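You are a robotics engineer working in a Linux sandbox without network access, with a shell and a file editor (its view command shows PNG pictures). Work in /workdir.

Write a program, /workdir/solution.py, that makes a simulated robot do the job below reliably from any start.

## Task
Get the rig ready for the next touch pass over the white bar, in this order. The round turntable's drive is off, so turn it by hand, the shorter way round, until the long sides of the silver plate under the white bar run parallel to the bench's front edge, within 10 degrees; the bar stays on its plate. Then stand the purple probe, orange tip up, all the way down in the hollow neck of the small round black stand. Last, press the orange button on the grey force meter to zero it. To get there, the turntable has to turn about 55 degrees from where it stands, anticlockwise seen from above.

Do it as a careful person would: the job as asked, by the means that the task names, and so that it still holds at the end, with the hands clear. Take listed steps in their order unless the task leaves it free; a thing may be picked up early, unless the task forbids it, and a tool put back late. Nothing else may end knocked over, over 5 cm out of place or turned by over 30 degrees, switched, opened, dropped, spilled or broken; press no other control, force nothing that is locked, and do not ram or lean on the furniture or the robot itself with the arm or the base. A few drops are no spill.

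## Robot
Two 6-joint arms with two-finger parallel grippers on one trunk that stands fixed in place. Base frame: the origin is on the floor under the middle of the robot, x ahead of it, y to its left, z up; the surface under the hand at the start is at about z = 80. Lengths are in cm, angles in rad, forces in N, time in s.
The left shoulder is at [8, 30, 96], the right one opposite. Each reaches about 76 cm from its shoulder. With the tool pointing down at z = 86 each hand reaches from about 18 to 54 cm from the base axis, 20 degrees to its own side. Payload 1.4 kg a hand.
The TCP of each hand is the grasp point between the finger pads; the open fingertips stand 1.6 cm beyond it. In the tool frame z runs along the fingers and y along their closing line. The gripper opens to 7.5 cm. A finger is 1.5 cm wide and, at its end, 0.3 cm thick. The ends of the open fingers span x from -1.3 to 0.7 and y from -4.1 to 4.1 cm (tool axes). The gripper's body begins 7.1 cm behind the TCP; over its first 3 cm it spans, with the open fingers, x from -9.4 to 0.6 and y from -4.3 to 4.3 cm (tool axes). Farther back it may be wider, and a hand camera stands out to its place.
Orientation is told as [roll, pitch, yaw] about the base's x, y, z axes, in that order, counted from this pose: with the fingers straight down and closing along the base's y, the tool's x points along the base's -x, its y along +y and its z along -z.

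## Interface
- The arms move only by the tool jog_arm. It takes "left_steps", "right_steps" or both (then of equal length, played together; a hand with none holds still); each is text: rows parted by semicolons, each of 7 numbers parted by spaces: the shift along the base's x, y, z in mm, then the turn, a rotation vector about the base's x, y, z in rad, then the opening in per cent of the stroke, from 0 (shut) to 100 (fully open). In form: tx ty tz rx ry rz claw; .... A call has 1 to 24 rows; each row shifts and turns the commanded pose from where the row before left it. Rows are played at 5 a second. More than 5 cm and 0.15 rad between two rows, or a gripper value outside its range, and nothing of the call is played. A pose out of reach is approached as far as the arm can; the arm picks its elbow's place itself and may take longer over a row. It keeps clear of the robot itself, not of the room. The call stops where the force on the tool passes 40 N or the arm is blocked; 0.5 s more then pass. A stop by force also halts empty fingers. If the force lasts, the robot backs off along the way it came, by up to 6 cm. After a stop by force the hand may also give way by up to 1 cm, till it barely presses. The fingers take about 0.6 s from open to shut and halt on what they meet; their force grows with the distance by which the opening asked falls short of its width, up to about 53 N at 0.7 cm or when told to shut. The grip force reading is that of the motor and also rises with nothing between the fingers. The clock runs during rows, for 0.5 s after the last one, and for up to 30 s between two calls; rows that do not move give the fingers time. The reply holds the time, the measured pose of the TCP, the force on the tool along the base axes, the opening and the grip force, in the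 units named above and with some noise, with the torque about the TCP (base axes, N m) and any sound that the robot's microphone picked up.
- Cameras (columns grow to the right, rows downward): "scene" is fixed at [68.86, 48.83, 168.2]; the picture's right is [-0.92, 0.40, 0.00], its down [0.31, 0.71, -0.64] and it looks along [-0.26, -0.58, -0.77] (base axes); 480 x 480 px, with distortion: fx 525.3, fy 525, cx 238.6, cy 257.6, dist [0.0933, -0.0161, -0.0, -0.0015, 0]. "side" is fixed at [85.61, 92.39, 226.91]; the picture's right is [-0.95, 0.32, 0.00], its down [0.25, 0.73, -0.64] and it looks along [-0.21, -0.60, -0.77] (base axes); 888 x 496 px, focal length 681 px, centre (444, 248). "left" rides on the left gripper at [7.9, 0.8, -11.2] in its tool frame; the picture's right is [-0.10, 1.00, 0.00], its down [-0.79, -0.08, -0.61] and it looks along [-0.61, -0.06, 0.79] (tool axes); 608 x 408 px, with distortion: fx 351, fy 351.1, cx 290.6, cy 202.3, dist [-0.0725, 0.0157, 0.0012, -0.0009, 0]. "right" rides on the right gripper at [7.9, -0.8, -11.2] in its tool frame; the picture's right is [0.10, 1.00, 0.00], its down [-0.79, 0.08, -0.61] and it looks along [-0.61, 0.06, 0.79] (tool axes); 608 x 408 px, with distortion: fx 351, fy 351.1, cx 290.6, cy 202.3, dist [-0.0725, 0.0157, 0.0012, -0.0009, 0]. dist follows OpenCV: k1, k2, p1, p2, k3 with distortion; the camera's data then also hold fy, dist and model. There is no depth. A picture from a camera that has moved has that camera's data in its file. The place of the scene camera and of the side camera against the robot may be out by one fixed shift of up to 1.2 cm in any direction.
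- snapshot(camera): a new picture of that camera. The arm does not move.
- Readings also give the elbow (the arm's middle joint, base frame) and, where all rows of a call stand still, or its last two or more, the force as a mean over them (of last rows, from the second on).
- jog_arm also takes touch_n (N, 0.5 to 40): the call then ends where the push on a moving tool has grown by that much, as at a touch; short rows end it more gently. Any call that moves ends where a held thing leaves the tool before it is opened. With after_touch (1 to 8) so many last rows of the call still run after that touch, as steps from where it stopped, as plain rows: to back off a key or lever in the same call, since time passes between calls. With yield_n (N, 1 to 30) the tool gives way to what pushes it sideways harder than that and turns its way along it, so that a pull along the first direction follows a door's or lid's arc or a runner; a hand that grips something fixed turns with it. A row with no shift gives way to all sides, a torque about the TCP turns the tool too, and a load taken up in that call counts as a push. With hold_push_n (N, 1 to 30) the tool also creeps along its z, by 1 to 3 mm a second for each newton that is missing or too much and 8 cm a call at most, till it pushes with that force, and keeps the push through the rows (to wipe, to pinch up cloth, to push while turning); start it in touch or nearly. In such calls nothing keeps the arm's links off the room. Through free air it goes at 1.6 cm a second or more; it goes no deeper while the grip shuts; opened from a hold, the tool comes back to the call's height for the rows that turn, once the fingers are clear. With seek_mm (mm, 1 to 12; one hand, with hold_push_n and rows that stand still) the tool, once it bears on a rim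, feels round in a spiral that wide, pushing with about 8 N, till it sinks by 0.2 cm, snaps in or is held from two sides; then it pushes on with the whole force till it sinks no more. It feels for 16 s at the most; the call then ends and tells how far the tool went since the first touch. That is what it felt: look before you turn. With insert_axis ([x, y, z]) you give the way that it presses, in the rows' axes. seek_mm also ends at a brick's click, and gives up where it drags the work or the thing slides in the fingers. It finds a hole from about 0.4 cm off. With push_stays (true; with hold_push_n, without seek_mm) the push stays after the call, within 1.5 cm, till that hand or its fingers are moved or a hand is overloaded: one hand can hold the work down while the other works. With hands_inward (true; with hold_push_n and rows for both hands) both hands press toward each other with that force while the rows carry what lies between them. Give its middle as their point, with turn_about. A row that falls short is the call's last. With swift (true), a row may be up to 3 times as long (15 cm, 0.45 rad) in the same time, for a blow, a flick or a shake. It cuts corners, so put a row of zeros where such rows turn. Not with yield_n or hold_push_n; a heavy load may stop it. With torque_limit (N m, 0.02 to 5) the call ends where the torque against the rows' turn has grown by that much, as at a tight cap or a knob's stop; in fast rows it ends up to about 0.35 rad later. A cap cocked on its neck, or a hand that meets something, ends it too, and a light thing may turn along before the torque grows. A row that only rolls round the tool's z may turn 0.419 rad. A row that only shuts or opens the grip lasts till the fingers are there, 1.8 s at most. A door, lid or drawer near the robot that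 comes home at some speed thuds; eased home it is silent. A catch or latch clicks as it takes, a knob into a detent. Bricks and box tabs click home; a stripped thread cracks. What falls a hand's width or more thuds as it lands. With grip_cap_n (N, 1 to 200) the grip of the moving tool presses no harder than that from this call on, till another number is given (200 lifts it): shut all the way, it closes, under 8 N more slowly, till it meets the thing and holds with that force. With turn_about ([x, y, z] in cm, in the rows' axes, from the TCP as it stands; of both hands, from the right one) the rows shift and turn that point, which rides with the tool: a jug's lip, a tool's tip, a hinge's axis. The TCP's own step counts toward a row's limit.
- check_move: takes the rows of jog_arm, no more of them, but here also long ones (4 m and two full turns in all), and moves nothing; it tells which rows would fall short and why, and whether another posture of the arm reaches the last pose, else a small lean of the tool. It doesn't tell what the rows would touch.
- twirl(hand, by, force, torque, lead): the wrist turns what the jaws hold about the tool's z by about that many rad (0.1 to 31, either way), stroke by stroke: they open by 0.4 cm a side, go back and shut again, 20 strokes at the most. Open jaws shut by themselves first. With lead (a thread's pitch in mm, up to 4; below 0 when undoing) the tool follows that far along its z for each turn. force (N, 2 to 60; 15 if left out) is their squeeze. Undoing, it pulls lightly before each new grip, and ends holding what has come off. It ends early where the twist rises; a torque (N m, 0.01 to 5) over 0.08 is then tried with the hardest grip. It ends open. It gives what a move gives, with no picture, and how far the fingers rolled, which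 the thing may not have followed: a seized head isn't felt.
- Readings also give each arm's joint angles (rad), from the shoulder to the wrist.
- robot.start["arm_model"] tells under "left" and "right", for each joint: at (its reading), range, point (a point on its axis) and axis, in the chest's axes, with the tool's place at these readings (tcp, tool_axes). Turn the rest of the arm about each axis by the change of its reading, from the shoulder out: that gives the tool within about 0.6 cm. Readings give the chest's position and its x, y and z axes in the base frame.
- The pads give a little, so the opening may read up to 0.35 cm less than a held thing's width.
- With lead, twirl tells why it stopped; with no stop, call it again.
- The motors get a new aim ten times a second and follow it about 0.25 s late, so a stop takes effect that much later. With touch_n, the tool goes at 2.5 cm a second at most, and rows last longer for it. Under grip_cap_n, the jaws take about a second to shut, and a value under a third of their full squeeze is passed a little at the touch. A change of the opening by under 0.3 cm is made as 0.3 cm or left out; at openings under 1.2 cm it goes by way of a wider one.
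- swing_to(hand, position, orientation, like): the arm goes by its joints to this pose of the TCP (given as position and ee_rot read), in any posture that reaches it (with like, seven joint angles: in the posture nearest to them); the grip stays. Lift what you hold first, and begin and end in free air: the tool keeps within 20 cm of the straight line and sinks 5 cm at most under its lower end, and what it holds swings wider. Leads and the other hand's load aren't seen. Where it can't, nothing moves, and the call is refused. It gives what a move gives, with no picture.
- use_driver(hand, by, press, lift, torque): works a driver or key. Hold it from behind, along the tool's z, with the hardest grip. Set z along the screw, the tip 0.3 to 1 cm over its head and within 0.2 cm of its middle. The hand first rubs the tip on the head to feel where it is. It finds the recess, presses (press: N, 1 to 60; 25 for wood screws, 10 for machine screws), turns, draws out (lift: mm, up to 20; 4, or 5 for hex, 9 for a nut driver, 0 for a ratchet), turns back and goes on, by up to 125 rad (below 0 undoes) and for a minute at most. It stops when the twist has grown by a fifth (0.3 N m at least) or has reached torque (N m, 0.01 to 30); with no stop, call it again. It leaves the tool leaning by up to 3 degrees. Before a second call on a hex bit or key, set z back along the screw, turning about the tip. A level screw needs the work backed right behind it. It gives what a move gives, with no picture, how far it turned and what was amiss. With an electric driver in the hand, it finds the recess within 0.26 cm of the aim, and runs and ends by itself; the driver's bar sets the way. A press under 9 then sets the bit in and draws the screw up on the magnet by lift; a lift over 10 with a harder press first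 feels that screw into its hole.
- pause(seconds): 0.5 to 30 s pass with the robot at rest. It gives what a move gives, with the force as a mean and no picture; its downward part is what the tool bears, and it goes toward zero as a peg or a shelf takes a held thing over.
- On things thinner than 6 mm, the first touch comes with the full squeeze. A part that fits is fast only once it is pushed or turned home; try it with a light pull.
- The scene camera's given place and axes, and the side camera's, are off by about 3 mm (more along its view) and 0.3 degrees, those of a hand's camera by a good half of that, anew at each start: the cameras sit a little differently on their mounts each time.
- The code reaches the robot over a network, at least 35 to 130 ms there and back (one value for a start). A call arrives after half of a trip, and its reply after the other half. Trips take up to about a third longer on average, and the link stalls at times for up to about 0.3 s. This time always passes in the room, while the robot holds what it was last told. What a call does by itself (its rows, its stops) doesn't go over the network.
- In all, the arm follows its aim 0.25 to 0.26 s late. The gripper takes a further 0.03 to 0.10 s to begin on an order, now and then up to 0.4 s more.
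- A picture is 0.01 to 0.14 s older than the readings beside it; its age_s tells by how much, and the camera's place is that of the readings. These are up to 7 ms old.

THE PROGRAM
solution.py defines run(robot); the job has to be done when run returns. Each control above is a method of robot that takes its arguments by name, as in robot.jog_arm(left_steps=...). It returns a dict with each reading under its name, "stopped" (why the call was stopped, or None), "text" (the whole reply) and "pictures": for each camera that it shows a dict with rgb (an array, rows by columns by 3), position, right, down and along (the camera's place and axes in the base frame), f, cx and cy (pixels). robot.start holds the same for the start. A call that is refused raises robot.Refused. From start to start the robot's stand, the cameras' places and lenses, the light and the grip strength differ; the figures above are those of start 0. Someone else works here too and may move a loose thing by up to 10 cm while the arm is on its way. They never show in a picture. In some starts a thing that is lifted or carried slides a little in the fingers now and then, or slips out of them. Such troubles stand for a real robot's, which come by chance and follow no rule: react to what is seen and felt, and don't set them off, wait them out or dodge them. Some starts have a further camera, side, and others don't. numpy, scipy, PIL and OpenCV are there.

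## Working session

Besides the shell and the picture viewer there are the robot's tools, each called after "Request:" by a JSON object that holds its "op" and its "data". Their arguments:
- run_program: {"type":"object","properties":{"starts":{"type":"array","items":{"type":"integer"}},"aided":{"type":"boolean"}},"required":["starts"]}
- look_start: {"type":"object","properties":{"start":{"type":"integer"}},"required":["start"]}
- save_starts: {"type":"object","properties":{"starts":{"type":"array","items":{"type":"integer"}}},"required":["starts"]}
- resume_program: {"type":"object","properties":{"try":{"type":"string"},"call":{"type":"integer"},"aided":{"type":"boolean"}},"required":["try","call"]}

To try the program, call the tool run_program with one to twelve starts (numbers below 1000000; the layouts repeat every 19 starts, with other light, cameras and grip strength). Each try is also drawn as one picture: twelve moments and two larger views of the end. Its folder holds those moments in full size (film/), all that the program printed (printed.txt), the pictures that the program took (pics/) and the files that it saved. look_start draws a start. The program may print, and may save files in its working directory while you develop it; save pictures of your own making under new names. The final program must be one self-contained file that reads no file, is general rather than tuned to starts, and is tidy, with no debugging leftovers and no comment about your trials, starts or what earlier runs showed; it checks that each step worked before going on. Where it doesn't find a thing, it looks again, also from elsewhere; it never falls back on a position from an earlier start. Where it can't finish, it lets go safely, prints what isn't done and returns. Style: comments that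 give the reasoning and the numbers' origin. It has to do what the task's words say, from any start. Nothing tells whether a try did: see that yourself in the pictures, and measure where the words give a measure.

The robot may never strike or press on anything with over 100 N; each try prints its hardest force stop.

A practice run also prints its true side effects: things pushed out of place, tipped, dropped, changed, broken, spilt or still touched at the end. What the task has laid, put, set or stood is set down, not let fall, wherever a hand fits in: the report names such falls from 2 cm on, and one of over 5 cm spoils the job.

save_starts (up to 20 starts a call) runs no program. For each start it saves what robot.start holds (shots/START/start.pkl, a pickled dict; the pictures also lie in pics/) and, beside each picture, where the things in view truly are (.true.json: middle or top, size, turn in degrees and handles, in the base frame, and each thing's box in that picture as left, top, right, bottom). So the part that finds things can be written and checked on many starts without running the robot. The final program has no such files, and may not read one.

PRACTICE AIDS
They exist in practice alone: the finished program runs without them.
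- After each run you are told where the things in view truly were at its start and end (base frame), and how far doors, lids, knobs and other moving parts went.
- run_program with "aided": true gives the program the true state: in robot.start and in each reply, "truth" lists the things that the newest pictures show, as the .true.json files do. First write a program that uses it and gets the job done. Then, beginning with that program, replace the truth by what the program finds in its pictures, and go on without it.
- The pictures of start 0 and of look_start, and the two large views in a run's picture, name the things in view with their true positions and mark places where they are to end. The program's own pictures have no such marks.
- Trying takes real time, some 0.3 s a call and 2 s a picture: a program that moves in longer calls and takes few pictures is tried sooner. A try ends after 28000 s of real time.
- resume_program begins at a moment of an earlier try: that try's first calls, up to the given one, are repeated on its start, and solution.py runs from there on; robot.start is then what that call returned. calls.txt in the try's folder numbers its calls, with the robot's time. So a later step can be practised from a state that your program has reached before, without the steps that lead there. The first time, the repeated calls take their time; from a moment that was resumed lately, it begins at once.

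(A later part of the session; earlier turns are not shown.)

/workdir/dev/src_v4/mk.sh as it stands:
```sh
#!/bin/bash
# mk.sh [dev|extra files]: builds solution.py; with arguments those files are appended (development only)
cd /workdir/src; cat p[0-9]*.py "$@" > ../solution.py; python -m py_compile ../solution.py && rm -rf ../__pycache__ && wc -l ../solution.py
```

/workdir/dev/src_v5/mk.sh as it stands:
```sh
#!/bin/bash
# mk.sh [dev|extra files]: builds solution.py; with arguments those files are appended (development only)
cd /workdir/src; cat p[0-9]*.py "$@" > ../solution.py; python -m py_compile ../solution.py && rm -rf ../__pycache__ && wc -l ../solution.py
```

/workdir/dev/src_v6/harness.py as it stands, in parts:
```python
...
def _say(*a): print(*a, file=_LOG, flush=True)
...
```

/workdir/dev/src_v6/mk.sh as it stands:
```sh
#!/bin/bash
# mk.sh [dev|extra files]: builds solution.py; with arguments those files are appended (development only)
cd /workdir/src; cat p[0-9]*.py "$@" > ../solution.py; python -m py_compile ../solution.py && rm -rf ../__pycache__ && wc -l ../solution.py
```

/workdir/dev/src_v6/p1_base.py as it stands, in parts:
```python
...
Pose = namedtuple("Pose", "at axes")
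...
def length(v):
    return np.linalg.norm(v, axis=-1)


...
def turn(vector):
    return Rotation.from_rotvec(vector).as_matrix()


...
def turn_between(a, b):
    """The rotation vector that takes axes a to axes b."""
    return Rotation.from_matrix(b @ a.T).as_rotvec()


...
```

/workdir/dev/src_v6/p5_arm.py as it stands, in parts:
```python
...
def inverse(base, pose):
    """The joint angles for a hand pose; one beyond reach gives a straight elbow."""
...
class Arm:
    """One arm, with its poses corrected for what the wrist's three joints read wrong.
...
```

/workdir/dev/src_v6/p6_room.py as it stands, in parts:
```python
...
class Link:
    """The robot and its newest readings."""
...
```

```bash
cd /workdir; head -80 runs/042_start1009/log.txt; cat runs/041_start1009/pics/*.json | head -50
```

```text
    find_table 000_scene: [79.66  3.92 90.52] z[-0. -0.  1.] x35.7 [46/52 29/69] 2.2s
    find_stand 000_scene: [49.44 -5.76 79.89] z[0. 0. 1.] x-0.0 [66/72 32/72] 2.6s
    find_front_edge 000_scene: 1.5882496193148399 [] 0.7s
  1 t8 r travel.park          n10 d[ -5.72 -12.71   9.55] -> [ 34.22 -43.01  97.73] w7.5 butt [50.  15.  80.8] tilt 90 dir 180
  2 t12 l face.travel          n15 d[ 23.11 -20.33  10.5 ] -> [62.83  9.92 99.8 ] w7.5 butt [50.  15.  80.8] tilt 90 dir 180 st [50.0, -5.0]
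    find_table_near 003_left: [79.7   6.19 85.57] z[ 0.11 -0.1   0.99] x32.9 [51/63 18/60] 0.7s
    learn l off [-7.6 -1.8 -2.6] -> [79.63  4.16 90.56]
    find_table_near 003_left: [79.59  4.18 90.57] z[ 0.01 -0.01  1.  ] x32.2 [52/63 18/62] 0.5s
    learn l off [-8.  -1.9 -2.7] -> [79.58  4.08 90.88]
  4 t18 l travel.park          n20 d[-28.88  31.86  -2.15] -> [34.74 42.78 97.61] w7.5 butt [50.  15.  80.8] tilt 90 dir 180
  5 t23 r face.travel          n22 d[25.04 37.54  5.22] -> [ 58.89  -5.68 103.42] w7.5 butt [50.  15.  80.8] tilt 90 dir 180 st [50.0, -5.0]
    find_table_near 006_right: [80.1   5.02 90.86] z[ 0.   -0.01  1.  ] x35.0 [73/81 28/81] 0.7s
    learn r off [ 0.1 -0.3 -0.3] -> [80.17  4.93 90.79]
  7 t30 r travel.park          n22 d[-24.86 -37.39  -5.48] -> [ 34.36 -42.81  97.7 ] w7.5 butt [50.  15.  80.8] tilt 90 dir 180
  8 t35 l drag_disc.travel     n23 d[ 38.38 -29.2   -2.88] -> [70.25 12.38 98.38] w7.5 ang 35.0
  9 t37 l drag_disc.grip       n4  d[0. 0. 0.] -> [70.33 12.33 98.53] w0.0 ang 35.0
 10 t38 l drag_disc.settle     n4  d[ 3.2  -1.26 -3.73] -> [73.64 11.04 95.34] w0.0 ang 35.0
 11 t39 l drag_disc.lower      n1  d[-0.11  0.02 -0.6 ] -> [73.47 11.   94.61] w0.0 ang 35.0
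 12 t40 l drag_disc.lower      n1  d[ 0.05  0.06 -0.6 ] -> [73.57 10.96 94.18] w0.0 ang 35.0
 13 t41 l drag_disc.lower      n1  d[-0.05  0.09 -0.6 ] -> [73.55 11.02 93.88] w0.0 ang 35.0
 14 t42 l drag_disc.lower      n1  d[-0.03  0.04 -0.6 ] -> [73.52 10.98 93.18] w0.0 ang 35.0
 15 t42 l drag_disc.lower      n1  d[-0.    0.07 -0.6 ] -> [73.52 11.05 92.5 ] w0.0 ang 35.0
 16 t43 l drag_disc.lower      n1  d[-0.    0.01 -0.6 ] -> [73.52 11.04 91.89] w0.0 ang 35.0
 17 t44 l drag_disc.lower      n1  d[-0.    0.02 -0.6 ] -> [73.61 11.04 91.83] w0.0 ang 34.8
 18 t45 l drag_disc.lower      n1  d[-0.1   0.01 -0.6 ] -> [73.67 11.1  91.76] w0.0 ang 34.4
 19 t46 l drag_disc.lower      n1  d[-0.17 -0.03 -0.6 ] -> [73.6  11.01 91.72] w0.0 ang 34.3
 20 t46 l drag_disc.lower      n1  d[-0.12  0.06 -0.6 ] -> [73.64 11.06 91.7 ] w0.0 ang 34.0
 21 t49 l turn_table.drag_disc n11 d[-2.65 -3.07  0.  ] -> [71.72  9.08 91.57] w0.0 ang 48.6
    find_turned_table 022_scene: [79.67  3.85 90.47] z[-0. -0.  1.] x48.8 [45/53 17/51] 0.3s
 23 t52 l turn_table.drag_disc n11 d[-1.41 -3.78  0.01] -> [70.15  5.12 91.59] w0.0 ang 73.0
    find_turned_table 024_scene: [79.62  3.8  90.39] z[ 0. -0.  1.] x72.7 [43/50 20/51] 0.3s
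 25 t55 l turn_table.drag_disc n6  d[ 0.23 -2.44  0.01] -> [70.17  2.5  91.67] w0.0 ang 85.4
    find_turned_table 026_scene: [79.53  3.9  90.47] z[-0. -0.  1.] x85.7 [46/51 23/53] 0.4s
 27 t56 l turn_table.drag_disc n2  d[ 0.21 -0.66  0.  ] -> [70.42  1.7  91.68] w0.0 ang 89.9
    find_turned_table 028_scene: [79.54  3.89 90.47] z[-0. -0.  1.] x90.3 [46/50 21/49] 0.3s
 29 t58 l rise.relax           n3  d[ 0.5  -0.04  2.2 ] -> [70.56  1.51 91.84] w0.0 st [50.0, -5.0]
 30 t59 l drag_disc.rise       n2  d[0.   0.   1.84] -> [70.23  1.5  91.94] w0.0 ang 90.8
 31 t60 l drag_disc.rise       n2  d[0.   0.   1.73] -> [69.98  1.41 92.42] w0.0 ang 90.8
 32 t61 l drag_disc.rise       n2  d[0.   0.   1.25] -> [70.05  1.32 93.77] w0.0 ang 90.8
 33 t63 l turn_table.drag_disc n5  d[-3.77  1.33  5.  ] -> [66.11  2.61 98.48] w0.0 ang 90.8
    find_turned_table 034_scene: [79.52  3.92 90.5 ] z[ 0. -0.  1.] x90.9 [39/50 22/49] 0.3s
    find_stand 034_scene: [49.36 -5.91 79.75] z[0. 0. 1.] x0.0 [64/72 32/72] 1.9s
    find_lying_probe 034_scene: [48.95 14.11 80.46] z[-1.   -0.01 -0.  ] x-178.8 [55/61] 0.0s
 35 t68 l travel.park          n13 d[-10.57  26.6   -0.54] -> [57.52 29.19 97.95] w0.0 butt [50.  15.  80.8] tilt 90 dir 180
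 36 t72 l travel.park          n12 d[-23.9   11.89   3.07] -> [34.45 42.67 99.88] w0.0 butt [50.  15.  80.8] tilt 90 dir 180
 37 t75 r pick_up.travel       n13 d[11.3  24.84 -4.38] -> [ 45.19 -18.24  93.51] w7.5 butt [50.  15.  80.8] tilt 90 dir 180 st [50.0, -5.0]
 38 t79 r pick_up.travel       n16 d[-13.5   31.87  -5.96] -> [31.93 13.77 87.69] w7.5 butt [50.  15.  80.8] tilt 90 dir 180 st [50.0, -5.0]
 39 t80 r pick_up.grip         n4  d[0. 0. 0.] -> [31.9  13.82 87.71] w4.0 butt [50.  15.  80.8] tilt 90 dir 180 st [50.0, -5.0]
    find_lying_probe 040_right: [50.08 14.94 81.23] z[-1.    0.01 -0.01] x177.6 [59/61 59/61] 0.2s
    learn r off [ 0.2  0.1 -0.3] -> [49.98 14.86 81.02]
 41 t83 r pick_up.settle       n7  d[ 7.37  1.27 -3.9 ] -> [39.17 14.95 83.81] w4.0 butt [50.  15.  80.8] tilt 90 dir 180 st [50.0, -5.0]
    find_lying_probe 042_right: [49.89 14.73 81.13] z[-1.    0.01  0.  ] x-71.4 [54/61 54/61] 0.3s
    learn r off [ 0.2  0.1 -0.3] -> [49.9  14.74 81.14]
 43 t84 r pick_up.settle       n3  d[ 2.8  -0.11 -0.45] -> [42.02 14.83 83.44] w4.0 butt [50.  15.  80.8] tilt 90 dir 180 st [50.0, -5.0]
 44 t85 r pick_up.lower        n1  d[-0.03  0.   -0.5 ] -> [42.02 14.89 83.1 ] w4.0 butt [50.  15.  80.8] tilt 90 dir 180 st [50.0, -5.0]
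 45 t86 r pick_up.lower        n1  d[-0.02 -0.06 -0.5 ] -> [42.14 15.09 82.91] w4.0 butt [50.  15.  80.8] tilt 90 dir 180 st [50.0, -5.0]
 46 t87 r pick_up.lower        n1  d[-0.15 -0.28 -0.5 ] -> [41.91 14.69 81.8 ] w4.0 butt [50.  15.  80.8] tilt 90 dir 180 st [50.0, -5.0]
 47 t88 r pick_up.lower        n1  d[ 0.08  0.14 -0.5 ] -> [41.91 14.69 81.79] w4.0 butt [50.  15.  80.8] tilt 90 dir 180 st [50.0, -5.0]
 48 t89 r pick_up.lower        n1  d[ 0.08  0.14 -0.5 ] -> [41.91 14.77 81.76] w4.0 butt [50.  15.  80.8] tilt 90 dir 180 st [50.0, -5.0]
 49 t90 r pick_up.relax        n1  d[-0.08 -0.1   0.48] -> [41.93 14.76 81.82] w4.0 butt [50.  15.  80.8] tilt 90 dir 180 st [50.0, -5.0]
 50 t91 r pick_up.grip         n4  d[0. 0. 0.] -> [41.95 14.92 81.83] w1.5 butt [50.  15.1 80.8] tilt 90 dir -179 st [50.0, -5.0]
 51 t92 r rise.relax           n1  d[-0.08 -0.1   0.48] -> [41.97 14.91 81.86] w1.5 butt [50.  15.1 80.8] tilt 90 dir -179 st [50.0, -5.0]
 52 t93 r pick_up.rise         n4  d[0.   0.   3.97] -> [41.61 14.25 83.67] w1.5 butt [49.6 14.3 82.4] tilt 88 dir 180 st [50.0, -5.0]
 53 t94 r pick_up.rise         n3  d[0.   0.   2.17] -> [41.71 14.29 85.93] w1.5 butt [49.7 14.3 84.5] tilt 89 dir 180 st [50.0, -5.0]
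    find_held_probe 054_right: [-5.26  0.04  5.89] z[ 0.74 -0.   -0.68] x-0.0 [40/61 40/61] 0.4s
 55 t97 r approach_stand.travel n5  d[0.38 0.61 5.49] -> [42.05 15.01 91.44] w1.5 butt [50.1 15.1 90.6] tilt 91 dir 180 st [50.0, -5.0]
 56 t101 r approach_stand.travel n19 d[ -0.15 -23.39   9.17] -> [ 42.25  -8.09 101.69] w1.5 butt [ 43.37 -10.24  93.84] tilt 24 dir 115 st [50.0, -5.0]
 57 t103 r approach_stand.travel n4  d[ 0.27  0.07 -3.86] -> [42.26 -8.05 98.59] w1.5 butt [ 42.8 -10.3  90.8] tilt 23 dir 104 st [50.0, -5.0]
    find_held_probe 058_right: [-5.26  0.01  5.93] z[ 0.74 -0.   -0.68] x-0.0 [51/61] 0.0s
    find_stand 058_right: [49.83 -5.14 80.1 ] z[0.01 0.   1.  ] x-0.0 [132/182 131/181] 2.3s
    learn r off [-0.3  0.2 -0.5] -> [49.95 -4.98 80.27]
 59 t107 r enter.settle cmd[ 5.65 -8.16 -2.48] est[ 1.47 -0.22  2.6 ] true[ 1.13 -0.08  2.47] tilt 22
    find_held_probe 060_right: [-5.33 -0.04  5.88] z[ 0.74  0.   -0.67] x-0.0 [54/61] 0.0s
    find_mouth 060_right: [49.79 -4.73 80.31] z[0. 0. 1.] x0.2 [24/26 22/22] 0.2s
 61 t109 r enter.settle cmd[-1.71  0.29  0.24] est[-0.46  0.26  1.8 ] true[-0.26  0.47  1.6 ] tilt 23
 62 t110 r enter.settle cmd[-0.34  0.01  1.03] est[-0.65  0.05  2.44] true[-0.44  0.19  2.27] tilt 22
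 63 t110 r enter.lower  cmd[-0.05 -0.04 -0.45] est[-0.79 -0.11  2.37] true[-0.43  0.09  2.16] tilt 22
 64 t111 r enter.lower  cmd[ 0.09  0.12 -0.45] est[-0.62  0.08  1.84] true[-0.36  0.17  1.64] tilt 22
 65 t112 r enter.lower  cmd[-0.08 -0.07 -0.45] est[-0.62  0.01  1.5 ] true[-0.43  0.28  1.37] tilt 22
 66 t113 r enter.lower  cmd[-0.08 -0.01 -0.45] est[-0.73 -0.06  1.05] true[-0.51  0.2   0.86] tilt 22
{"position": [32.03, 30.97, 100.33], "right": [0.097, 0.9953, -0.0077], "down": [0.7817, -0.0714, 0.6195], "along": [0.616, -0.0661, -0.7849], "f": 351.0, "cx": 290.6, "cy": 202.3, "fy": 351.1, "dist": [-0.0725, 0.0157, 0.0012, -0.0009, 0], "model": "radial", "age_s": 0.029}{"position": [31.75, -31.0, 99.73], "right": [-0.0974, 0.9952, -0.006], "down": [0.7879, 0.0809, 0.6106], "along": [0.6081, 0.0547, -0.792], "f": 351.0, "cx": 290.6, "cy": 202.3, "fy": 351.1, "dist": [-0.0725, 0.0157, 0.0012, -0.0009, 0], "model": "radial", "age_s": 0.037}{"position": [86.48, 61.49, 141.02], "right": [-0.8605, 0.5094, 0.0], "down": [0.2591, 0.4376, -0.861], "along": [-0.4386, -0.7409, -0.5086], "f": 580.4, "cx": 238.6, "cy": 257.6, "fy": 580.1, "dist": [0.0933, -0.0161, -0.0, -0.0015, 0], "model": "radial", "age_s": 0.088}{"position": [92.84, -57.43, 140.93], "right": [0.8038, 0.5949, 0.0], "down": [0.3487, -0.4712, -0.8102], "along": [-0.4819, 0.6512, -0.5862], "f": 607.4, "cx": 444.0, "cy": 248.0, "age_s": 0.116}{"position": [50.32, 15.11, 100.06], "right": [0.3846, 0.9195, 0.0815], "down": [-0.0752, -0.0567, 0.9956], "along": [0.92, -0.389, 0.0474], "f": 351.0, "cx": 290.6, "cy": 202.3, "fy": 351.1, "dist": [-0.0725, 0.0157, 0.0012, -0.0009, 0], "model": "radial", "age_s": 0.033}{"position": [46.61, -12.18, 104.63], "right": [-0.4718, 0.8789, -0.0694], "down": [0.0045, 0.081, 0.9967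], "along": [0.8816, 0.47, -0.0421], "f": 351.0, "cx": 290.6, "cy": 202.3, "fy": 351.1, "dist": [-0.0725, 0.0157, 0.0012, -0.0009, 0], "model": "radial", "age_s": 0.039}{"position": [86.48, 61.49, 141.02], "right": [-0.8605, 0.5094, 0.0], "down": [0.2591, 0.4376, -0.861], "along": [-0.4386, -0.7409, -0.5086], "f": 580.4, "cx": 238.6, "cy": 257.6, "fy": 580.1, "dist": [0.0933, -0.0161, -0.0, -0.0015, 0], "model": "radial", "age_s": 0.087}{"position": [51.27, -10.14, 99.92], "right": [-0.4626, 0.8838, -0.0694], "down": [-0.0734, 0.0398, 0.9965], "along": [0.8835, 0.4661, 0.0465], "f": 351.0, "cx": 290.6, "cy": 202.3, "fy": 351.1, "dist": [-0.0725, 0.0157, 0.0012, -0.0009, 0], "model": "radial", "age_s": 0.031}{"position": [50.96, 16.12, 96.62], "right": [0.3846, 0.9129, 0.137], "down": [-0.0337, -0.1344, 0.9904], "along": [0.9224, -0.3855, -0.0209], "f": 351.0, "cx": 290.6, "cy": 202.3, "fy": 351.1, "dist": [-0.0725, 0.0157, 0.0012, -0.0009, 0], "model": "radial", "age_s": 0.022}
```

```bash
cd /workdir; cat > solution.py <<'EOF'
def run(robot):
    s = robot.start
    print(s['text'][:1200])
    print('STOPPED', s.get('stopped'))
EOF
ls runs/041_start1009/film
```

```text
00_0s.png
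01_9s.png
02_24s.png
03_30s.png
04_35s.png
05_47s.png
06_52s.png
07_58s.png
08_63s.png
09_70s.png
10_84s.png
11_87s.png
```

Request:
{"op": "resume_program", "data": {"try": "041_start1009", "call": 20}}

```text
start 1009: the program ran to its end; ended at 47 s after 0 calls; force stops 0; side effects: turntable is still touched; picture: runs/043_start1009/film.png
truly, at the start (base frame, cm): turntable middle [80.2, 4.7, 90.9], turned to 35.0 degrees (shut 0.0, open 90.0); touch probe middle [43.6, 15.0, 80.8], turned -90.0 degrees; probe stand well top [50.0, -5.0, 80.8], turned -90.0 degrees; tare button middle [67.5, -26.3, 85.2], slid to -0.0 (shut 0.0, open 0.4); rubber tip middle [37.1, 15.0, 80.8], turned -90.0 degrees; log button middle [63.7, -28.5, 85.2], slid to -0.0 (shut 0.0, open 0.4); plus jog button middle [64.2, 32.3, 85.6], slid to -0.0 (shut 0.0, open 0.4); minus jog button middle [64.2, 36.3, 85.6], slid to -0.0 (shut 0.0, open 0.4); sweep button middle [64.2, 40.7, 85.6], slid to -0.0 (shut 0.0, open 0.4); unit dial middle [66.3, -35.3, 85.7], turned to -40.0 degrees (shut -40.0, open 40.0); clear button middle [67.5, -30.7, 85.2], slid to -0.0 (shut 0.0, open 0.4); meter switch middle [66.3, -21.7, 85.7], turned to 60.0 degrees (shut 0.0, open 60.0); probe stand middle [50.0, -5.0, 82.7], turned -90.0 degrees; home button middle [64.2, 44.7, 85.6], slid to -0.0 (shut 0.0, open 0.4); stop knob middle [69.3, 29.9, 87.9], slid to 0.0 (shut 0.0, open 0.8); 20 g test weight middle [64.0, -46.3, 81.9], turned -90.0 degrees
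truly, at the end (base frame, cm): turntable middle [80.2, 4.7, 90.9], turned to 33.8 degrees (shut 0.0, open 90.0); touch probe middle [43.6, 15.0, 80.8], turned -90.0 degrees; probe stand well top [50.0, -5.0, 80.8], turned -90.0 degrees; tare button middle [67.5, -26.3, 85.2], slid to -0.0 (shut 0.0, open 0.4); force plate middle [81.3, 3.2, 93.7], slid to -0.0 (shut 0.0, open 0.0); white bar middle [81.3, 3.2, 95.0], turned -146.0 degrees; stop knob middle [69.3, 29.9, 87.9], slid to 0.0 (shut 0.0, open 0.8); plus jog button middle [64.2, 32.3, 85.6], slid to -0.0 (shut 0.0, open 0.4); angle dial middle [73.1, 35.7, 86.1], turned to 120.0 degrees (shut -120.0, open 120.0); minus jog button middle [64.2, 36.3, 85.6], slid to -0.0 (shut 0.0, open 0.4); probe stand middle [50.0, -5.0, 82.7], turned -90.0 degrees; sweep button middle [64.2, 40.7, 85.6], slid to -0.0 (shut 0.0, open 0.4); speed dial middle [68.9, 42.3, 86.1], turned to 40.0 degrees (shut -40.0, open 40.0); 20 g test weight middle [64.0, -46.3, 81.9], turned -90.0 degrees; 50 g test weight middle [64.0, -49.1, 82.2], turned -90.0 degrees; meter switch middle [66.3, -21.7, 85.7], turned to 60.0 degrees (shut 0.0, open 60.0)
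truly, parts that move: turntable turns from 0 (shut) to 90 (open) degrees: 35 at the start, 33.8 to 35 on the way, 33.8 at the end; tare button slides from 0 (shut) to 4 (open) mm: -0 at the start, -0 to -0 on the way, -0 at the end; log button slides from 0 (shut) to 4 (open) mm: -0 at the start, -0 to -0 on the way, -0 at the end; plus jog button slides from 0 (shut) to 4 (open) mm: -0 at the start, -0 to -0 on the way, -0 at the end; minus jog button slides from 0 (shut) to 4 (open) mm: -0 at the start, -0 to -0 on the way, -0 at the end; sweep button slides from 0 (shut) to 4 (open) mm: -0 at the start, -0 to -0 on the way, -0 at the end; unit dial turns from -40 (shut) to 40 (open) degrees: -40 at the start, -40 to -40 on the way, -40 at the end; clear button slides from 0 (shut) to 4 (open) mm: -0 at the start, -0 to -0 on the way, -0 at the end
t: 46.8
left_position: [76.05, 11.35, 88.21]
left_ee_rot: [0.201, -1.309, -0.508]
left_contact_force: [0.3, -0.1, 3.9]
left_wrist_torque: [0.0, 0.06, -0.01]
left_width: 0.0
left_finger_force: 45.3
left_joint angles: [0.253, 1.173, 0.0, 0.949, -0.295, 1.525, -0.065]
left_elbow: [31.49, 23.41, 106.21]
right_position: [34.51, -42.77, 97.69]
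right_ee_rot: [0.007, -0.267, -0.44]
right_contact_force: [3.1, -0.7, 1.1]
right_wrist_torque: [0.0, -0.02, -0.02]
right_width: 7.51
right_finger_force: 0.1
right_joint angles: [-0.426, 0.073, 0.0, 1.751, 1.052, 1.567, 0.014]
right_elbow: [9.59, -31.61, 122.29]
left joints allow a turn about the tool's z of: [1.92, -2.094]
chest position: [-0.0, -0.0, 96.01]
chest axes: [[1.0, 0.0, 0.0], [0.0, 1.0, 0.0], [0.0, 0.0, 1.0]]
STOPPED None
```

Request:
{"op": "resume_program", "data": {"try": "041_start1009", "call": 34}}

```text
start 1009: the program ran to its end; ended at 81 s after 0 calls; force stops 0; side effects: none; picture: runs/044_start1009/film.png
truly, at the start (base frame, cm): turntable middle [80.2, 4.7, 90.9], turned to 35.0 degrees (shut 0.0, open 90.0); touch probe middle [43.6, 15.0, 80.8], turned -90.0 degrees; probe stand well top [50.0, -5.0, 80.8], turned -90.0 degrees; tare button middle [67.5, -26.3, 85.2], slid to -0.0 (shut 0.0, open 0.4); rubber tip middle [37.1, 15.0, 80.8], turned -90.0 degrees; log button middle [63.7, -28.5, 85.2], slid to -0.0 (shut 0.0, open 0.4); plus jog button middle [64.2, 32.3, 85.6], slid to -0.0 (shut 0.0, open 0.4); minus jog button middle [64.2, 36.3, 85.6], slid to -0.0 (shut 0.0, open 0.4); sweep button middle [64.2, 40.7, 85.6], slid to -0.0 (shut 0.0, open 0.4); unit dial middle [66.3, -35.3, 85.7], turned to -40.0 degrees (shut -40.0, open 40.0); clear button middle [67.5, -30.7, 85.2], slid to -0.0 (shut 0.0, open 0.4); meter switch middle [66.3, -21.7, 85.7], turned to 60.0 degrees (shut 0.0, open 60.0); probe stand middle [50.0, -5.0, 82.7], turned -90.0 degrees; home button middle [64.2, 44.7, 85.6], slid to -0.0 (shut 0.0, open 0.4); stop knob middle [69.3, 29.9, 87.9], slid to 0.0 (shut 0.0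, open 0.8); 20 g test weight middle [64.0, -46.3, 81.9], turned -90.0 degrees
truly, at the end (base frame, cm): turntable middle [80.2, 4.7, 90.9], turned to 33.4 degrees (shut 0.0, open 90.0); touch probe middle [43.6, 15.0, 80.8], turned -90.0 degrees; probe stand well top [50.0, -5.0, 80.8], turned -90.0 degrees; tare button middle [67.5, -26.3, 85.2], slid to -0.0 (shut 0.0, open 0.4); white bar middle [81.2, 3.2, 95.0], turned -147.0 degrees; force plate middle [81.2, 3.2, 93.7], slid to -0.0 (shut 0.0, open 0.0); stop knob middle [69.3, 29.9, 87.9], slid to 0.0 (shut 0.0, open 0.8); angle dial middle [73.1, 35.7, 86.1], turned to 120.0 degrees (shut -120.0, open 120.0); minus jog button middle [64.2, 36.3, 85.6], slid to -0.0 (shut 0.0, open 0.4); probe stand middle [50.0, -5.0, 82.7], turned -90.0 degrees; sweep button middle [64.2, 40.7, 85.6], slid to -0.0 (shut 0.0, open 0.4); speed dial middle [68.9, 42.3, 86.1], turned to 40.0 degrees (shut -40.0, open 40.0); 20 g test weight middle [64.0, -46.3, 81.9], turned -90.0 degrees; 50 g test weight middle [64.0, -49.1, 82.2], turned -90.0 degrees; 100 g test weight middle [64.0, -52.5, 82.6], turned -90.0 degrees; unit dial middle [66.3, -35.3, 85.7], turned to -40.0 degrees (shut -40.0, open 40.0)
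truly, parts that move: turntable turns from 0 (shut) to 90 (open) degrees: 35 at the start, 33.4 to 35 on the way, 33.4 at the end; tare button slides from 0 (shut) to 4 (open) mm: -0 at the start, -0 to -0 on the way, -0 at the end; log button slides from 0 (shut) to 4 (open) mm: -0 at the start, -0 to -0 on the way, -0 at the end; plus jog button slides from 0 (shut) to 4 (open) mm: -0 at the start, -0 to -0 on the way, -0 at the end; minus jog button slides from 0 (shut) to 4 (open) mm: -0 at the start, -0 to -0 on the way, -0 at the end; sweep button slides from 0 (shut) to 4 (open) mm: -0 at the start, -0 to -0 on the way, -0 at the end; unit dial turns from -40 (shut) to 40 (open) degrees: -40 at the start, -40 to -40 on the way, -40 at the end; clear button slides from 0 (shut) to 4 (open) mm: -0 at the start, -0 to -0 on the way, -0 at the end
t: 81.0
left_position: [76.55, 11.2, 92.38]
left_ee_rot: [0.173, -1.264, -0.478]
left_contact_force: [6.9, -1.9, 1.3]
left_wrist_torque: [-0.03, -0.06, -0.03]
left_width: 0.0
left_finger_force: 45.3
left_joint angles: [0.255, 1.169, 0.0, 0.745, -0.04, 1.531, -0.066]
left_elbow: [31.39, 23.41, 106.31]
right_position: [34.41, -42.82, 97.55]
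right_ee_rot: [0.011, -0.262, -0.44]
right_contact_force: [0.2, 0.5, 0.1]
right_wrist_torque: [0.0, 0.0, 0.01]
right_width: 7.51
right_finger_force: 0.1
right_joint angles: [-0.429, 0.077, 0.0, 1.752, 1.052, 1.562, 0.009]
right_elbow: [9.59, -31.71, 122.29]
left joints allow a turn about the tool's z of: [1.92, -2.094]
chest position: [-0.0, -0.0, 96.01]
chest axes: [[1.0, 0.0, 0.0], [0.0, 1.0, 0.0], [0.0, 0.0, 1.0]]
stops so far: 2
stopped in row 4 (left hand): the arm was blocked; the commanded pose is now the measured one
STOPPED stopped in row 4 (left hand): the arm was blocked; the commanded pose is now the measured one
```

```bash
cd /workdir; cat > src/x/lag.py <<'EOF'

# ---- dev: track the commanded pose
_CMD = {}
_jog3 = Link.jog
def _jog4(self, hand, rows):
    if hand not in _CMD: _CMD[hand] = self.hands[hand]
    c = _CMD[hand]
    for x in rows:
        v = np.array([float(t) for t in x.split()]); c = Pose(c.at + v[:3] / 10, turn(v[3:6]) @ c.axes)
    r = _jog3(self, hand, rows); m = self.hands[hand]; arm = _S['room'].arms[hand == 'right']
    _say('        lag %s |%.1f| rot %.2f elbow cmd %.2f is %.2f F %s' % (c.at - m.at, length(c.at - m.at), length(turn_between(m.axes, c.axes)), inverse(arm.told_base, c)[2], inverse(arm.told_base, m)[2], self.reading[hand + '_contact_force']))
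    _CMD[hand] = m if r else c
    return r
Link.jog = _jog4
EOF
cat > src/x/only1.py <<'EOF'

STEPS = STEPS[:1]
EOF
cat > src/x/hard.py <<'EOF'

_lower = Arm.lower
def _lower2(self, goal, push, beyond, step):
    if push == 2.2 and not _S.get('once'): _S['once'] = 1; push = 3.5
    return _lower(self, goal, push, beyond, step)
Arm.lower = _lower2
EOF
sed -i 's/not in ("play"/not in ("play"/; s/'"'_jog2', "'/'"'_jog2', '_jog4', "'/' src/harness.py; src/mk.sh harness.py x/lag.py x/only1.py x/hard.py
```

```text
1568 ../solution.py
```

Request:
{"op": "run_program", "data": {"starts": [1009], "aided": true}}

```text
start 1009: the program ran to its end; ended at 93 s after 38 calls; force stops 0; side effects: none; picture: runs/045_start1009/film.png
truly, at the start (base frame, cm): turntable middle [80.2, 4.7, 90.9], turned to 35.0 degrees (shut 0.0, open 90.0); touch probe middle [43.6, 15.0, 80.8], turned -90.0 degrees; probe stand well top [50.0, -5.0, 80.8], turned -90.0 degrees; tare button middle [67.5, -26.3, 85.2], slid to -0.0 (shut 0.0, open 0.4); rubber tip middle [37.1, 15.0, 80.8], turned -90.0 degrees; log button middle [63.7, -28.5, 85.2], slid to -0.0 (shut 0.0, open 0.4); plus jog button middle [64.2, 32.3, 85.6], slid to -0.0 (shut 0.0, open 0.4); minus jog button middle [64.2, 36.3, 85.6], slid to -0.0 (shut 0.0, open 0.4); sweep button middle [64.2, 40.7, 85.6], slid to -0.0 (shut 0.0, open 0.4); unit dial middle [66.3, -35.3, 85.7], turned to -40.0 degrees (shut -40.0, open 40.0); clear button middle [67.5, -30.7, 85.2], slid to -0.0 (shut 0.0, open 0.4); meter switch middle [66.3, -21.7, 85.7], turned to 60.0 degrees (shut 0.0, open 60.0); probe stand middle [50.0, -5.0, 82.7], turned -90.0 degrees; home button middle [64.2, 44.7, 85.6],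 slid to -0.0 (shut 0.0, open 0.4); stop knob middle [69.3, 29.9, 87.9], slid to 0.0 (shut 0.0, open 0.8); 20 g test weight middle [64.0, -46.3, 81.9], turned -90.0 degrees
truly, at the end (base frame, cm): turntable middle [80.2, 4.7, 90.9], turned to 33.0 degrees (shut 0.0, open 90.0); touch probe middle [43.6, 15.0, 80.8], turned -90.0 degrees; probe stand well top [50.0, -5.0, 80.8], turned -90.0 degrees; tare button middle [67.5, -26.3, 85.2], slid to -0.0 (shut 0.0, open 0.4); home button middle [64.2, 44.7, 85.6], slid to -0.0 (shut 0.0, open 0.4); sweep button middle [64.2, 40.7, 85.6], slid to -0.0 (shut 0.0, open 0.4); rubber tip middle [37.1, 15.0, 80.8], turned -90.0 degrees; go button middle [64.2, 48.7, 85.6], slid to -0.0 (shut 0.0, open 0.4); minus jog button middle [64.2, 36.3, 85.6], slid to -0.0 (shut 0.0, open 0.4); 20 g test weight middle [64.0, -46.3, 81.9], turned -90.0 degrees; plus jog button middle [64.2, 32.3, 85.6], slid to -0.0 (shut 0.0, open 0.4); 50 g test weight middle [64.0, -49.1, 82.2], turned -90.0 degrees; 100 g test weight middle [64.0, -52.5, 82.6], turned -90.0 degrees; unit dial middle [66.3, -35.3, 85.7], turned to -40.0 degrees (shut -40.0, open 40.0); log button middle [63.7, -28.5, 85.2], slid to -0.0 (shut 0.0, open 0.4); weight block middle [64.0, -51.9, 80.8], turned -90.0 degrees
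truly, parts that move: turntable turns from 0 (shut) to 90 (open) degrees: 35 at the start, 32.9 to 35 on the way, 33 at the end; tare button slides from 0 (shut) to 4 (open) mm: -0 at the start, -0 to -0 on the way, -0 at the end; log button slides from 0 (shut) to 4 (open) mm: -0 at the start, -0 to -0 on the way, -0 at the end; plus jog button slides from 0 (shut) to 4 (open) mm: -0 at the start, -0 to -0 on the way, -0 at the end; minus jog button slides from 0 (shut) to 4 (open) mm: -0 at the start, -0 to -0 on the way, -0 at the end; sweep button slides from 0 (shut) to 4 (open) mm: -0 at the start, -0 to -0 on the way, -0 at the end; unit dial turns from -40 (shut) to 40 (open) degrees: -40 at the start, -40 to -40 on the way, -40 at the end; clear button slides from 0 (shut) to 4 (open) mm: -0 at the start, -0 to -0 on the way, -0 at the end
Not done: turn the turntable (the left arm was stopped on its way).
```

```bash
cd /workdir; cat runs/045_start1009/log.txt | cut -c1-190
```

```text
    find_table 000_scene: [79.66  3.92 90.52] z[-0. -0.  1.] x35.7 [46/52 29/69] 2.4s
    find_stand 000_scene: [49.44 -5.76 79.89] z[0. 0. 1.] x-0.0 [66/72 32/72] 3.0s
    find_front_edge 000_scene: 1.5882496193148399 [] 1.4s
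  1 t10 r travel.park          n10 d[ -5.72 -12.71   9.55] -> [ 34.2  -43.02  97.77] w7.5 butt [50.  15.  80.8] tilt 90 dir 180
        lag [-0.2   0.02  0.23] |0.3| rot 0.00 elbow cmd 1.75 is 1.75 F [3.0, -0.2, 1.2]
  2 t13 l face.travel          n15 d[ 23.11 -20.33  10.5 ] -> [62.87  9.96 99.84] w7.5 butt [50.  15.  80.8] tilt 90 dir 180 st [50.0, -5.0]
        lag [ 0.29 -0.2  -0.2 ] |0.4| rot 0.01 elbow cmd 1.14 is 1.14 F [-4.7, 1.2, -1.7]
    find_table_near 003_left: [79.7   6.18 85.64] z[ 0.11 -0.1   0.99] x33.0 [50/63 15/59] 0.9s
    learn l off [-7.5 -1.8 -2.6] -> [79.65  4.18 90.62]
    find_table_near 003_left: [79.63  4.19 90.62] z[ 0.01 -0.01  1.  ] x32.5 [52/63 19/59] 0.7s
    learn l off [-7.9 -1.9 -2.7] -> [79.62  4.1  90.9 ]
  4 t20 l travel.park          n20 d[-28.96  31.79  -2.24] -> [34.63 42.77 97.48] w7.5 butt [50.  15.  80.8] tilt 90 dir 180
        lag [-0.35  0.02  0.28] |0.5| rot 0.00 elbow cmd 1.65 is 1.64 F [3.3, 0.2, 0.7]
  5 t25 r face.travel          n22 d[25.03 37.52  5.21] -> [ 58.81  -5.77 103.43] w7.5 butt [50.  15.  80.8] tilt 90 dir 180 st [50.0, -5.0]
        lag [ 0.22  0.29 -0.22] |0.4| rot 0.00 elbow cmd 0.95 is 0.96 F [-11.4, -4.2, -5.4]
    find_table_near 006_right: [80.09  5.03 90.82] z[ 0.   -0.01  1.  ] x35.0 [73/81 27/86] 0.9s
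    learn r off [ 0.  -0.3 -0.3] -> [80.18  4.94 90.79]
  7 t32 r travel.park          n21 d[-24.79 -37.29  -5.47] -> [ 34.39 -42.76  97.75] w7.5 butt [50.  15.  80.8] tilt 90 dir 180
        lag [-0.19 -0.   -0.01] |0.2| rot 0.01 elbow cmd 1.75 is 1.75 F [3.4, -1.1, 1.3]
  8 t37 l drag_disc.travel     n23 d[ 38.46 -29.17  -2.72] -> [70.35 12.5  98.43] w7.5 ang 35.0
        lag [ 0.1  -0.44 -0.36] |0.6| rot 0.01 elbow cmd 1.13 is 1.13 F [-6.7, 1.5, 0.7]
  9 t39 l drag_disc.grip       n4  d[0. 0. 0.] -> [70.42 12.44 98.67] w0.0 ang 35.0
        lag [-0.01 -0.37 -0.58] |0.7| rot 0.01 elbow cmd 1.13 is 1.13 F [-3.5, 0.4, 1.0]
 10 t40 l drag_disc.settle     n4  d[ 3.14 -1.36 -3.86] -> [73.62 10.81 95.23] w0.0 ang 35.0
        lag [-0.07 -0.12 -1.01] |1.0| rot 0.00 elbow cmd 0.85 is 0.83 F [1.0, -0.3, 1.8]
 11 t41 l _lower2.lower        n1  d[-0.06  0.26 -0.6 ] -> [73.46 10.97 94.37] w0.0 st [50.0, -5.0]
        lag [ 0.04 -0.02 -0.75] |0.7| rot 0.00 elbow cmd 0.87 is 0.86 F [-8.5, 2.6, 0.8]
 12 t42 l _lower2.lower        n1  d[ 0.1  0.1 -0.6] -> [73.59 11.05 93.89] w0.0 st [50.0, -5.0]
        lag [ 0.01 -0.01 -0.87] |0.9| rot 0.00 elbow cmd 0.87 is 0.86 F [-8.2, 2.1, 0.8]
 13 t43 l _lower2.lower        n1  d[-0.02  0.01 -0.6 ] -> [73.63 11.05 93.63] w0.0 st [50.0, -5.0]
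        lag [-0.08  0.02 -1.2 ] |1.2| rot 0.01 elbow cmd 0.88 is 0.88 F [-9.6, 3.1, 1.8]
 14 t44 l _lower2.lower        n1  d[-0.07  0.02 -0.6 ] -> [73.5  11.01 93.22] w0.0 st [50.0, -5.0]
        lag [-0.04  0.08 -1.38] |1.4| rot 0.01 elbow cmd 0.90 is 0.90 F [-2.0, 0.4, 1.4]
 15 t44 l _lower2.lower        n1  d[ 0.05  0.06 -0.6 ] -> [73.57 11.15 92.23] w0.0 st [50.0, -5.0]
        lag [-0.04 -0.01 -1.  ] |1.0| rot 0.01 elbow cmd 0.90 is 0.90 F [7.7, -2.4, 1.1]
 16 t45 l _lower2.lower        n1  d[-0.01 -0.08 -0.6 ] -> [73.61 10.99 91.82] w0.0 st [50.0, -5.0]
        lag [-0.1   0.07 -1.19] |1.2| rot 0.01 elbow cmd 0.91 is 0.90 F [-5.2, 2.0, 2.5]
 17 t46 l _lower2.lower        n1  d[-0.06  0.08 -0.6 ] -> [73.68 11.07 91.76] w0.0 st [50.0, -5.0]
        lag [-0.26  0.08 -1.71] |1.7| rot 0.02 elbow cmd 0.92 is 0.90 F [-11.1, 3.1, 4.3]
 18 t47 l _lower2.lower        n1  d[-0.13  0.   -0.6 ] -> [73.64 10.99 91.7 ] w0.0 st [50.0, -5.0]
        lag [-0.4   0.18 -2.23] |2.3| rot 0.04 elbow cmd 0.94 is 0.92 F [-11.2, 2.7, 4.2]
 19 t48 l _lower2.lower        n1  d[-0.11  0.08 -0.6 ] -> [73.68 11.06 91.67] w0.0 st [50.0, -5.0]
        lag [-0.59  0.2  -2.78] |2.8| rot 0.05 elbow cmd 0.95 is 0.94 F [-6.4, 1.5, 2.4]
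 20 t49 l _lower2.lower        n1  d[-0.16  0.01 -0.6 ] -> [73.56 11.07 91.66] w0.0 st [50.0, -5.0]
        lag [-0.68  0.21 -3.36] |3.4| rot 0.07 elbow cmd 0.97 is 0.96 F [0.6, -0.8, 4.3]
 21 t50 l _lower2.lower        n1  d[-0.05  0.01 -0.6 ] -> [73.68 10.94 91.58] w0.0 st [50.0, -5.0]
        lag [-0.89  0.36 -3.86] |4.0| rot 0.08 elbow cmd 0.98 is 0.96 F [-7.7, 2.3, 5.6]
 22 t50 l _lower2.lower        n1  d[-0.18  0.14 -0.6 ] -> [73.75 11.21 91.53] w0.0 st [50.0, -5.0]
        lag [-1.2   0.25 -4.39] |4.6| rot 0.10 elbow cmd 1.00 is 0.98 F [-7.2, 0.5, 4.3]
 23 t52 l _lower2.lower        n1  d[-0.27 -0.13 -0.6 ] -> [73.76 11.03 91.84] w0.0 st [50.0, -5.0] STOP stopped in row 1 (left hand): the arm was blocked (hand on something outside); the co
        lag [-1.59  0.33 -5.27] |5.5| rot 0.13 elbow cmd 1.02 is 0.99 F [3.9, -0.6, 0.0]
 24 t53 l drag_disc.rise       n3  d[0. 0. 2.] -> [73.58 11.17 92.2 ] w0.0 ang 33.0
        lag [ 0.27 -0.16  1.62] |1.7| rot 0.03 elbow cmd 0.98 is 0.99 F [-2.3, 0.4, -1.2]
 25 t54 l drag_disc.rise       n2  d[0.   0.   1.65] -> [73.53 11.14 93.7 ] w0.0 ang 33.0
        lag [ 0.34 -0.14  1.76] |1.8| rot 0.03 elbow cmd 0.97 is 0.99 F [6.9, -2.2, -3.1]
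 26 t56 l turn_table.drag_disc n5  d[-3.78  1.31  5.  ] -> [70.   12.2  99.76] w0.0 ang 33.0
        lag [0.01 0.13 0.73] |0.7| rot 0.01 elbow cmd 1.26 is 1.26 F [6.7, -2.7, -1.8]
    find_turned_table 027_scene: [79.65  3.84 90.46] z[-0.  0.  1.] x33.7 [48/52 24/51] 0.5s
 28 t62 l travel.park          n23 d[-38.69  29.29   1.45] -> [34.11 43.07 98.28] w0.0 butt [50.  15.  80.8] tilt 90 dir 180
        lag [-0.1   0.07  0.43] |0.4| rot 0.02 elbow cmd 1.62 is 1.61 F [4.7, 0.8, 0.4]
 29 t68 r face.travel          n24 d[29.31 39.3   1.9 ] -> [ 63.65  -3.74 100.06] w7.5 butt [50.  15.  80.8] tilt 90 dir 180 st [50.0, -5.0]
        lag [-0.04  0.28 -0.42] |0.5| rot 0.00 elbow cmd 0.87 is 0.86 F [-7.6, -4.3, -2.2]
    find_table_near 030_right: [80.14  5.06 90.9 ] z[ 0. -0.  1.] x32.9 [69/83 25/83] 0.8s
    learn r off [ 0.  -0.3 -0.4] -> [80.15  5.06 90.9 ]
 31 t74 r travel.park          n24 d[-29.55 -39.27  -2.16] -> [ 34.41 -42.73  97.33] w7.5 butt [50.  15.  80.8] tilt 90 dir 180
        lag [-0.45 -0.    0.16] |0.5| rot 0.01 elbow cmd 1.77 is 1.76 F [2.2, -1.7, 0.4]
 32 t79 l face.travel          n20 d[ 29.98 -31.26  -2.65] -> [62.05 10.19 98.27] w0.0 butt [50.  15.  80.8] tilt 90 dir 180 st [50.0, -5.0]
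        lag [ 0.51 -0.34  0.18] |0.6| rot 0.02 elbow cmd 1.17 is 1.19 F [-4.9, 2.8, -1.0]
    find_table_near 033_left: [79.68  3.9  90.79] z[ 0.   -0.01  1.  ] x32.0 [69/74 21/60] 0.6s
    learn l off [-8.2 -2.1 -3. ] -> [79.62  3.82 90.96]
 34 t83 l drag_disc.travel     n7  d[ 9.91  1.41 -1.19] -> [71.02 11.59 97.84] w0.0 ang 33.0
        lag [0.49 0.07 0.19] |0.5| rot 0.02 elbow cmd 1.04 is 1.05 F [-7.9, 1.3, 1.1]
 35 t84 l drag_disc.grip       n4  d[0. 0. 0.] -> [71.03 11.6  97.87] w0.0 ang 33.0
        lag [0.48 0.06 0.16] |0.5| rot 0.02 elbow cmd 1.04 is 1.05 F [-6.0, 1.3, 0.0]
 36 t86 l drag_disc.settle     n4  d[ 2.78 -0.64 -2.99] -> [74.12 10.79 96.25] w0.0 ang 33.0 STOP stopped in row 4 (left hand): the arm was blocked; the commanded pose is now the measured on
        lag [ 0.1   0.24 -1.18] |1.2| rot 0.00 elbow cmd 0.77 is 0.75 F [6.6, -1.6, 0.9]
 37 t89 l run.park             n12 d[-15.06  22.23   1.49] -> [60.8  33.51 94.61] w0.0 butt [50.  15.  80.8] tilt 90 dir 180
        lag [0.17 0.   1.78] |1.8| rot 0.03 elbow cmd 1.19 is 1.21 F [0.6, -0.6, -1.6]
 38 t92 l run.park             n13 d[-27.54   8.33   3.45] -> [34.21 43.08 97.1 ] w0.0 butt [50.  15.  80.8] tilt 90 dir 180
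        lag [-0.22 -0.07  0.85] |0.9| rot 0.01 elbow cmd 1.64 is 1.64 F [4.3, 1.6, 1.0]
```

```bash
cd /workdir; grep -h "STOP" runs/0[1-4]*/log.txt | grep -v "left the tool" | wc -l; grep "STOP" runs/0[1-4]*/log.txt | grep -v "left the tool" | sed 's/runs\///; s/\/log.txt//; s/butt.*STOP/STOP/' | cut -c1-220 | tail -50
```

```text
9
013_start2: 36 t42 l drag_disc.lower        n1  d[-0.21  0.11 -0.7 ] -> [72.73, 10.53, 88.58] F[1.4, -0.2, -0.6] w0.00 ang 64.9 stand [50.0, -5.0] STOP stopped in row 1 (left hand): the arm was blocked (hand on something
013_start2: 45 t51 l turn_table.drag_disc   n5  d[ 1.24 -0.39  4.62] -> [71.94, 2.16, 84.24] F[5.9, -3.3, -3.1] w0.00 ang 75.4 stand [50.0, -5.0] STOP stopped in row 3 (left hand): the arm was blocked; the commanded pose
013_start2: 46 t53 l turn_table.drag_disc   n4  d[-2.82  1.02  6.  ] -> [70.09, 2.95, 94.82] F[-14.8, 6.1, -0.6] w0.00 ang 75.4 stand [50.0, -5.0] STOP stopped in row 4 (left hand): the arm was blocked; the commanded pos
013_start2: 63 t68 l drag_disc.lower        n1  d[-0.27  0.15 -0.7 ] -> [72.45, 9.63, 88.59] F[2.0, -0.5, -0.8] w0.00 ang 75.2 stand [50.0, -5.0] STOP stopped in row 1 (left hand): the arm was blocked (hand on something 
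014_start2:  1 t51 l run.jog                n5  d[ 1.24 -0.39  4.62] -> [71.83, 2.18, 83.66] F[1.8, -1.2, -2.6] w0.00 ang 75.4 stand [50.0, -5.0] STOP stopped in row 3 (left hand): the arm was blocked; the commanded pose
014_start2:  6 t58 l run.jog                n4  d[-2.8  1.   6. ] -> [70.01, 3.0, 93.84] F[-13.6, 6.1, -1.1] w0.00 ang 75.4 stand [50.0, -5.0] STOP stopped in row 4 (left hand): the arm was blocked; the commanded pose is
017_start2:  4 t18 l drag_disc.travel     n9  d[12.73  1.03 -6.02] -> [74.21 10.11 95.  ] w7.5 ang 35.0 STOP stopped in row 9 (left hand): the arm was blocked; the commanded pose is now the measured one
045_start1009: 23 t52 l _lower2.lower        n1  d[-0.27 -0.13 -0.6 ] -> [73.76 11.03 91.84] w0.0 st [50.0, -5.0] STOP stopped in row 1 (left hand): the arm was blocked (hand on something outside); the commanded pose is 
045_start1009: 36 t86 l drag_disc.settle     n4  d[ 2.78 -0.64 -2.99] -> [74.12 10.79 96.25] w0.0 ang 33.0 STOP stopped in row 4 (left hand): the arm was blocked; the commanded pose is now the measured one
```

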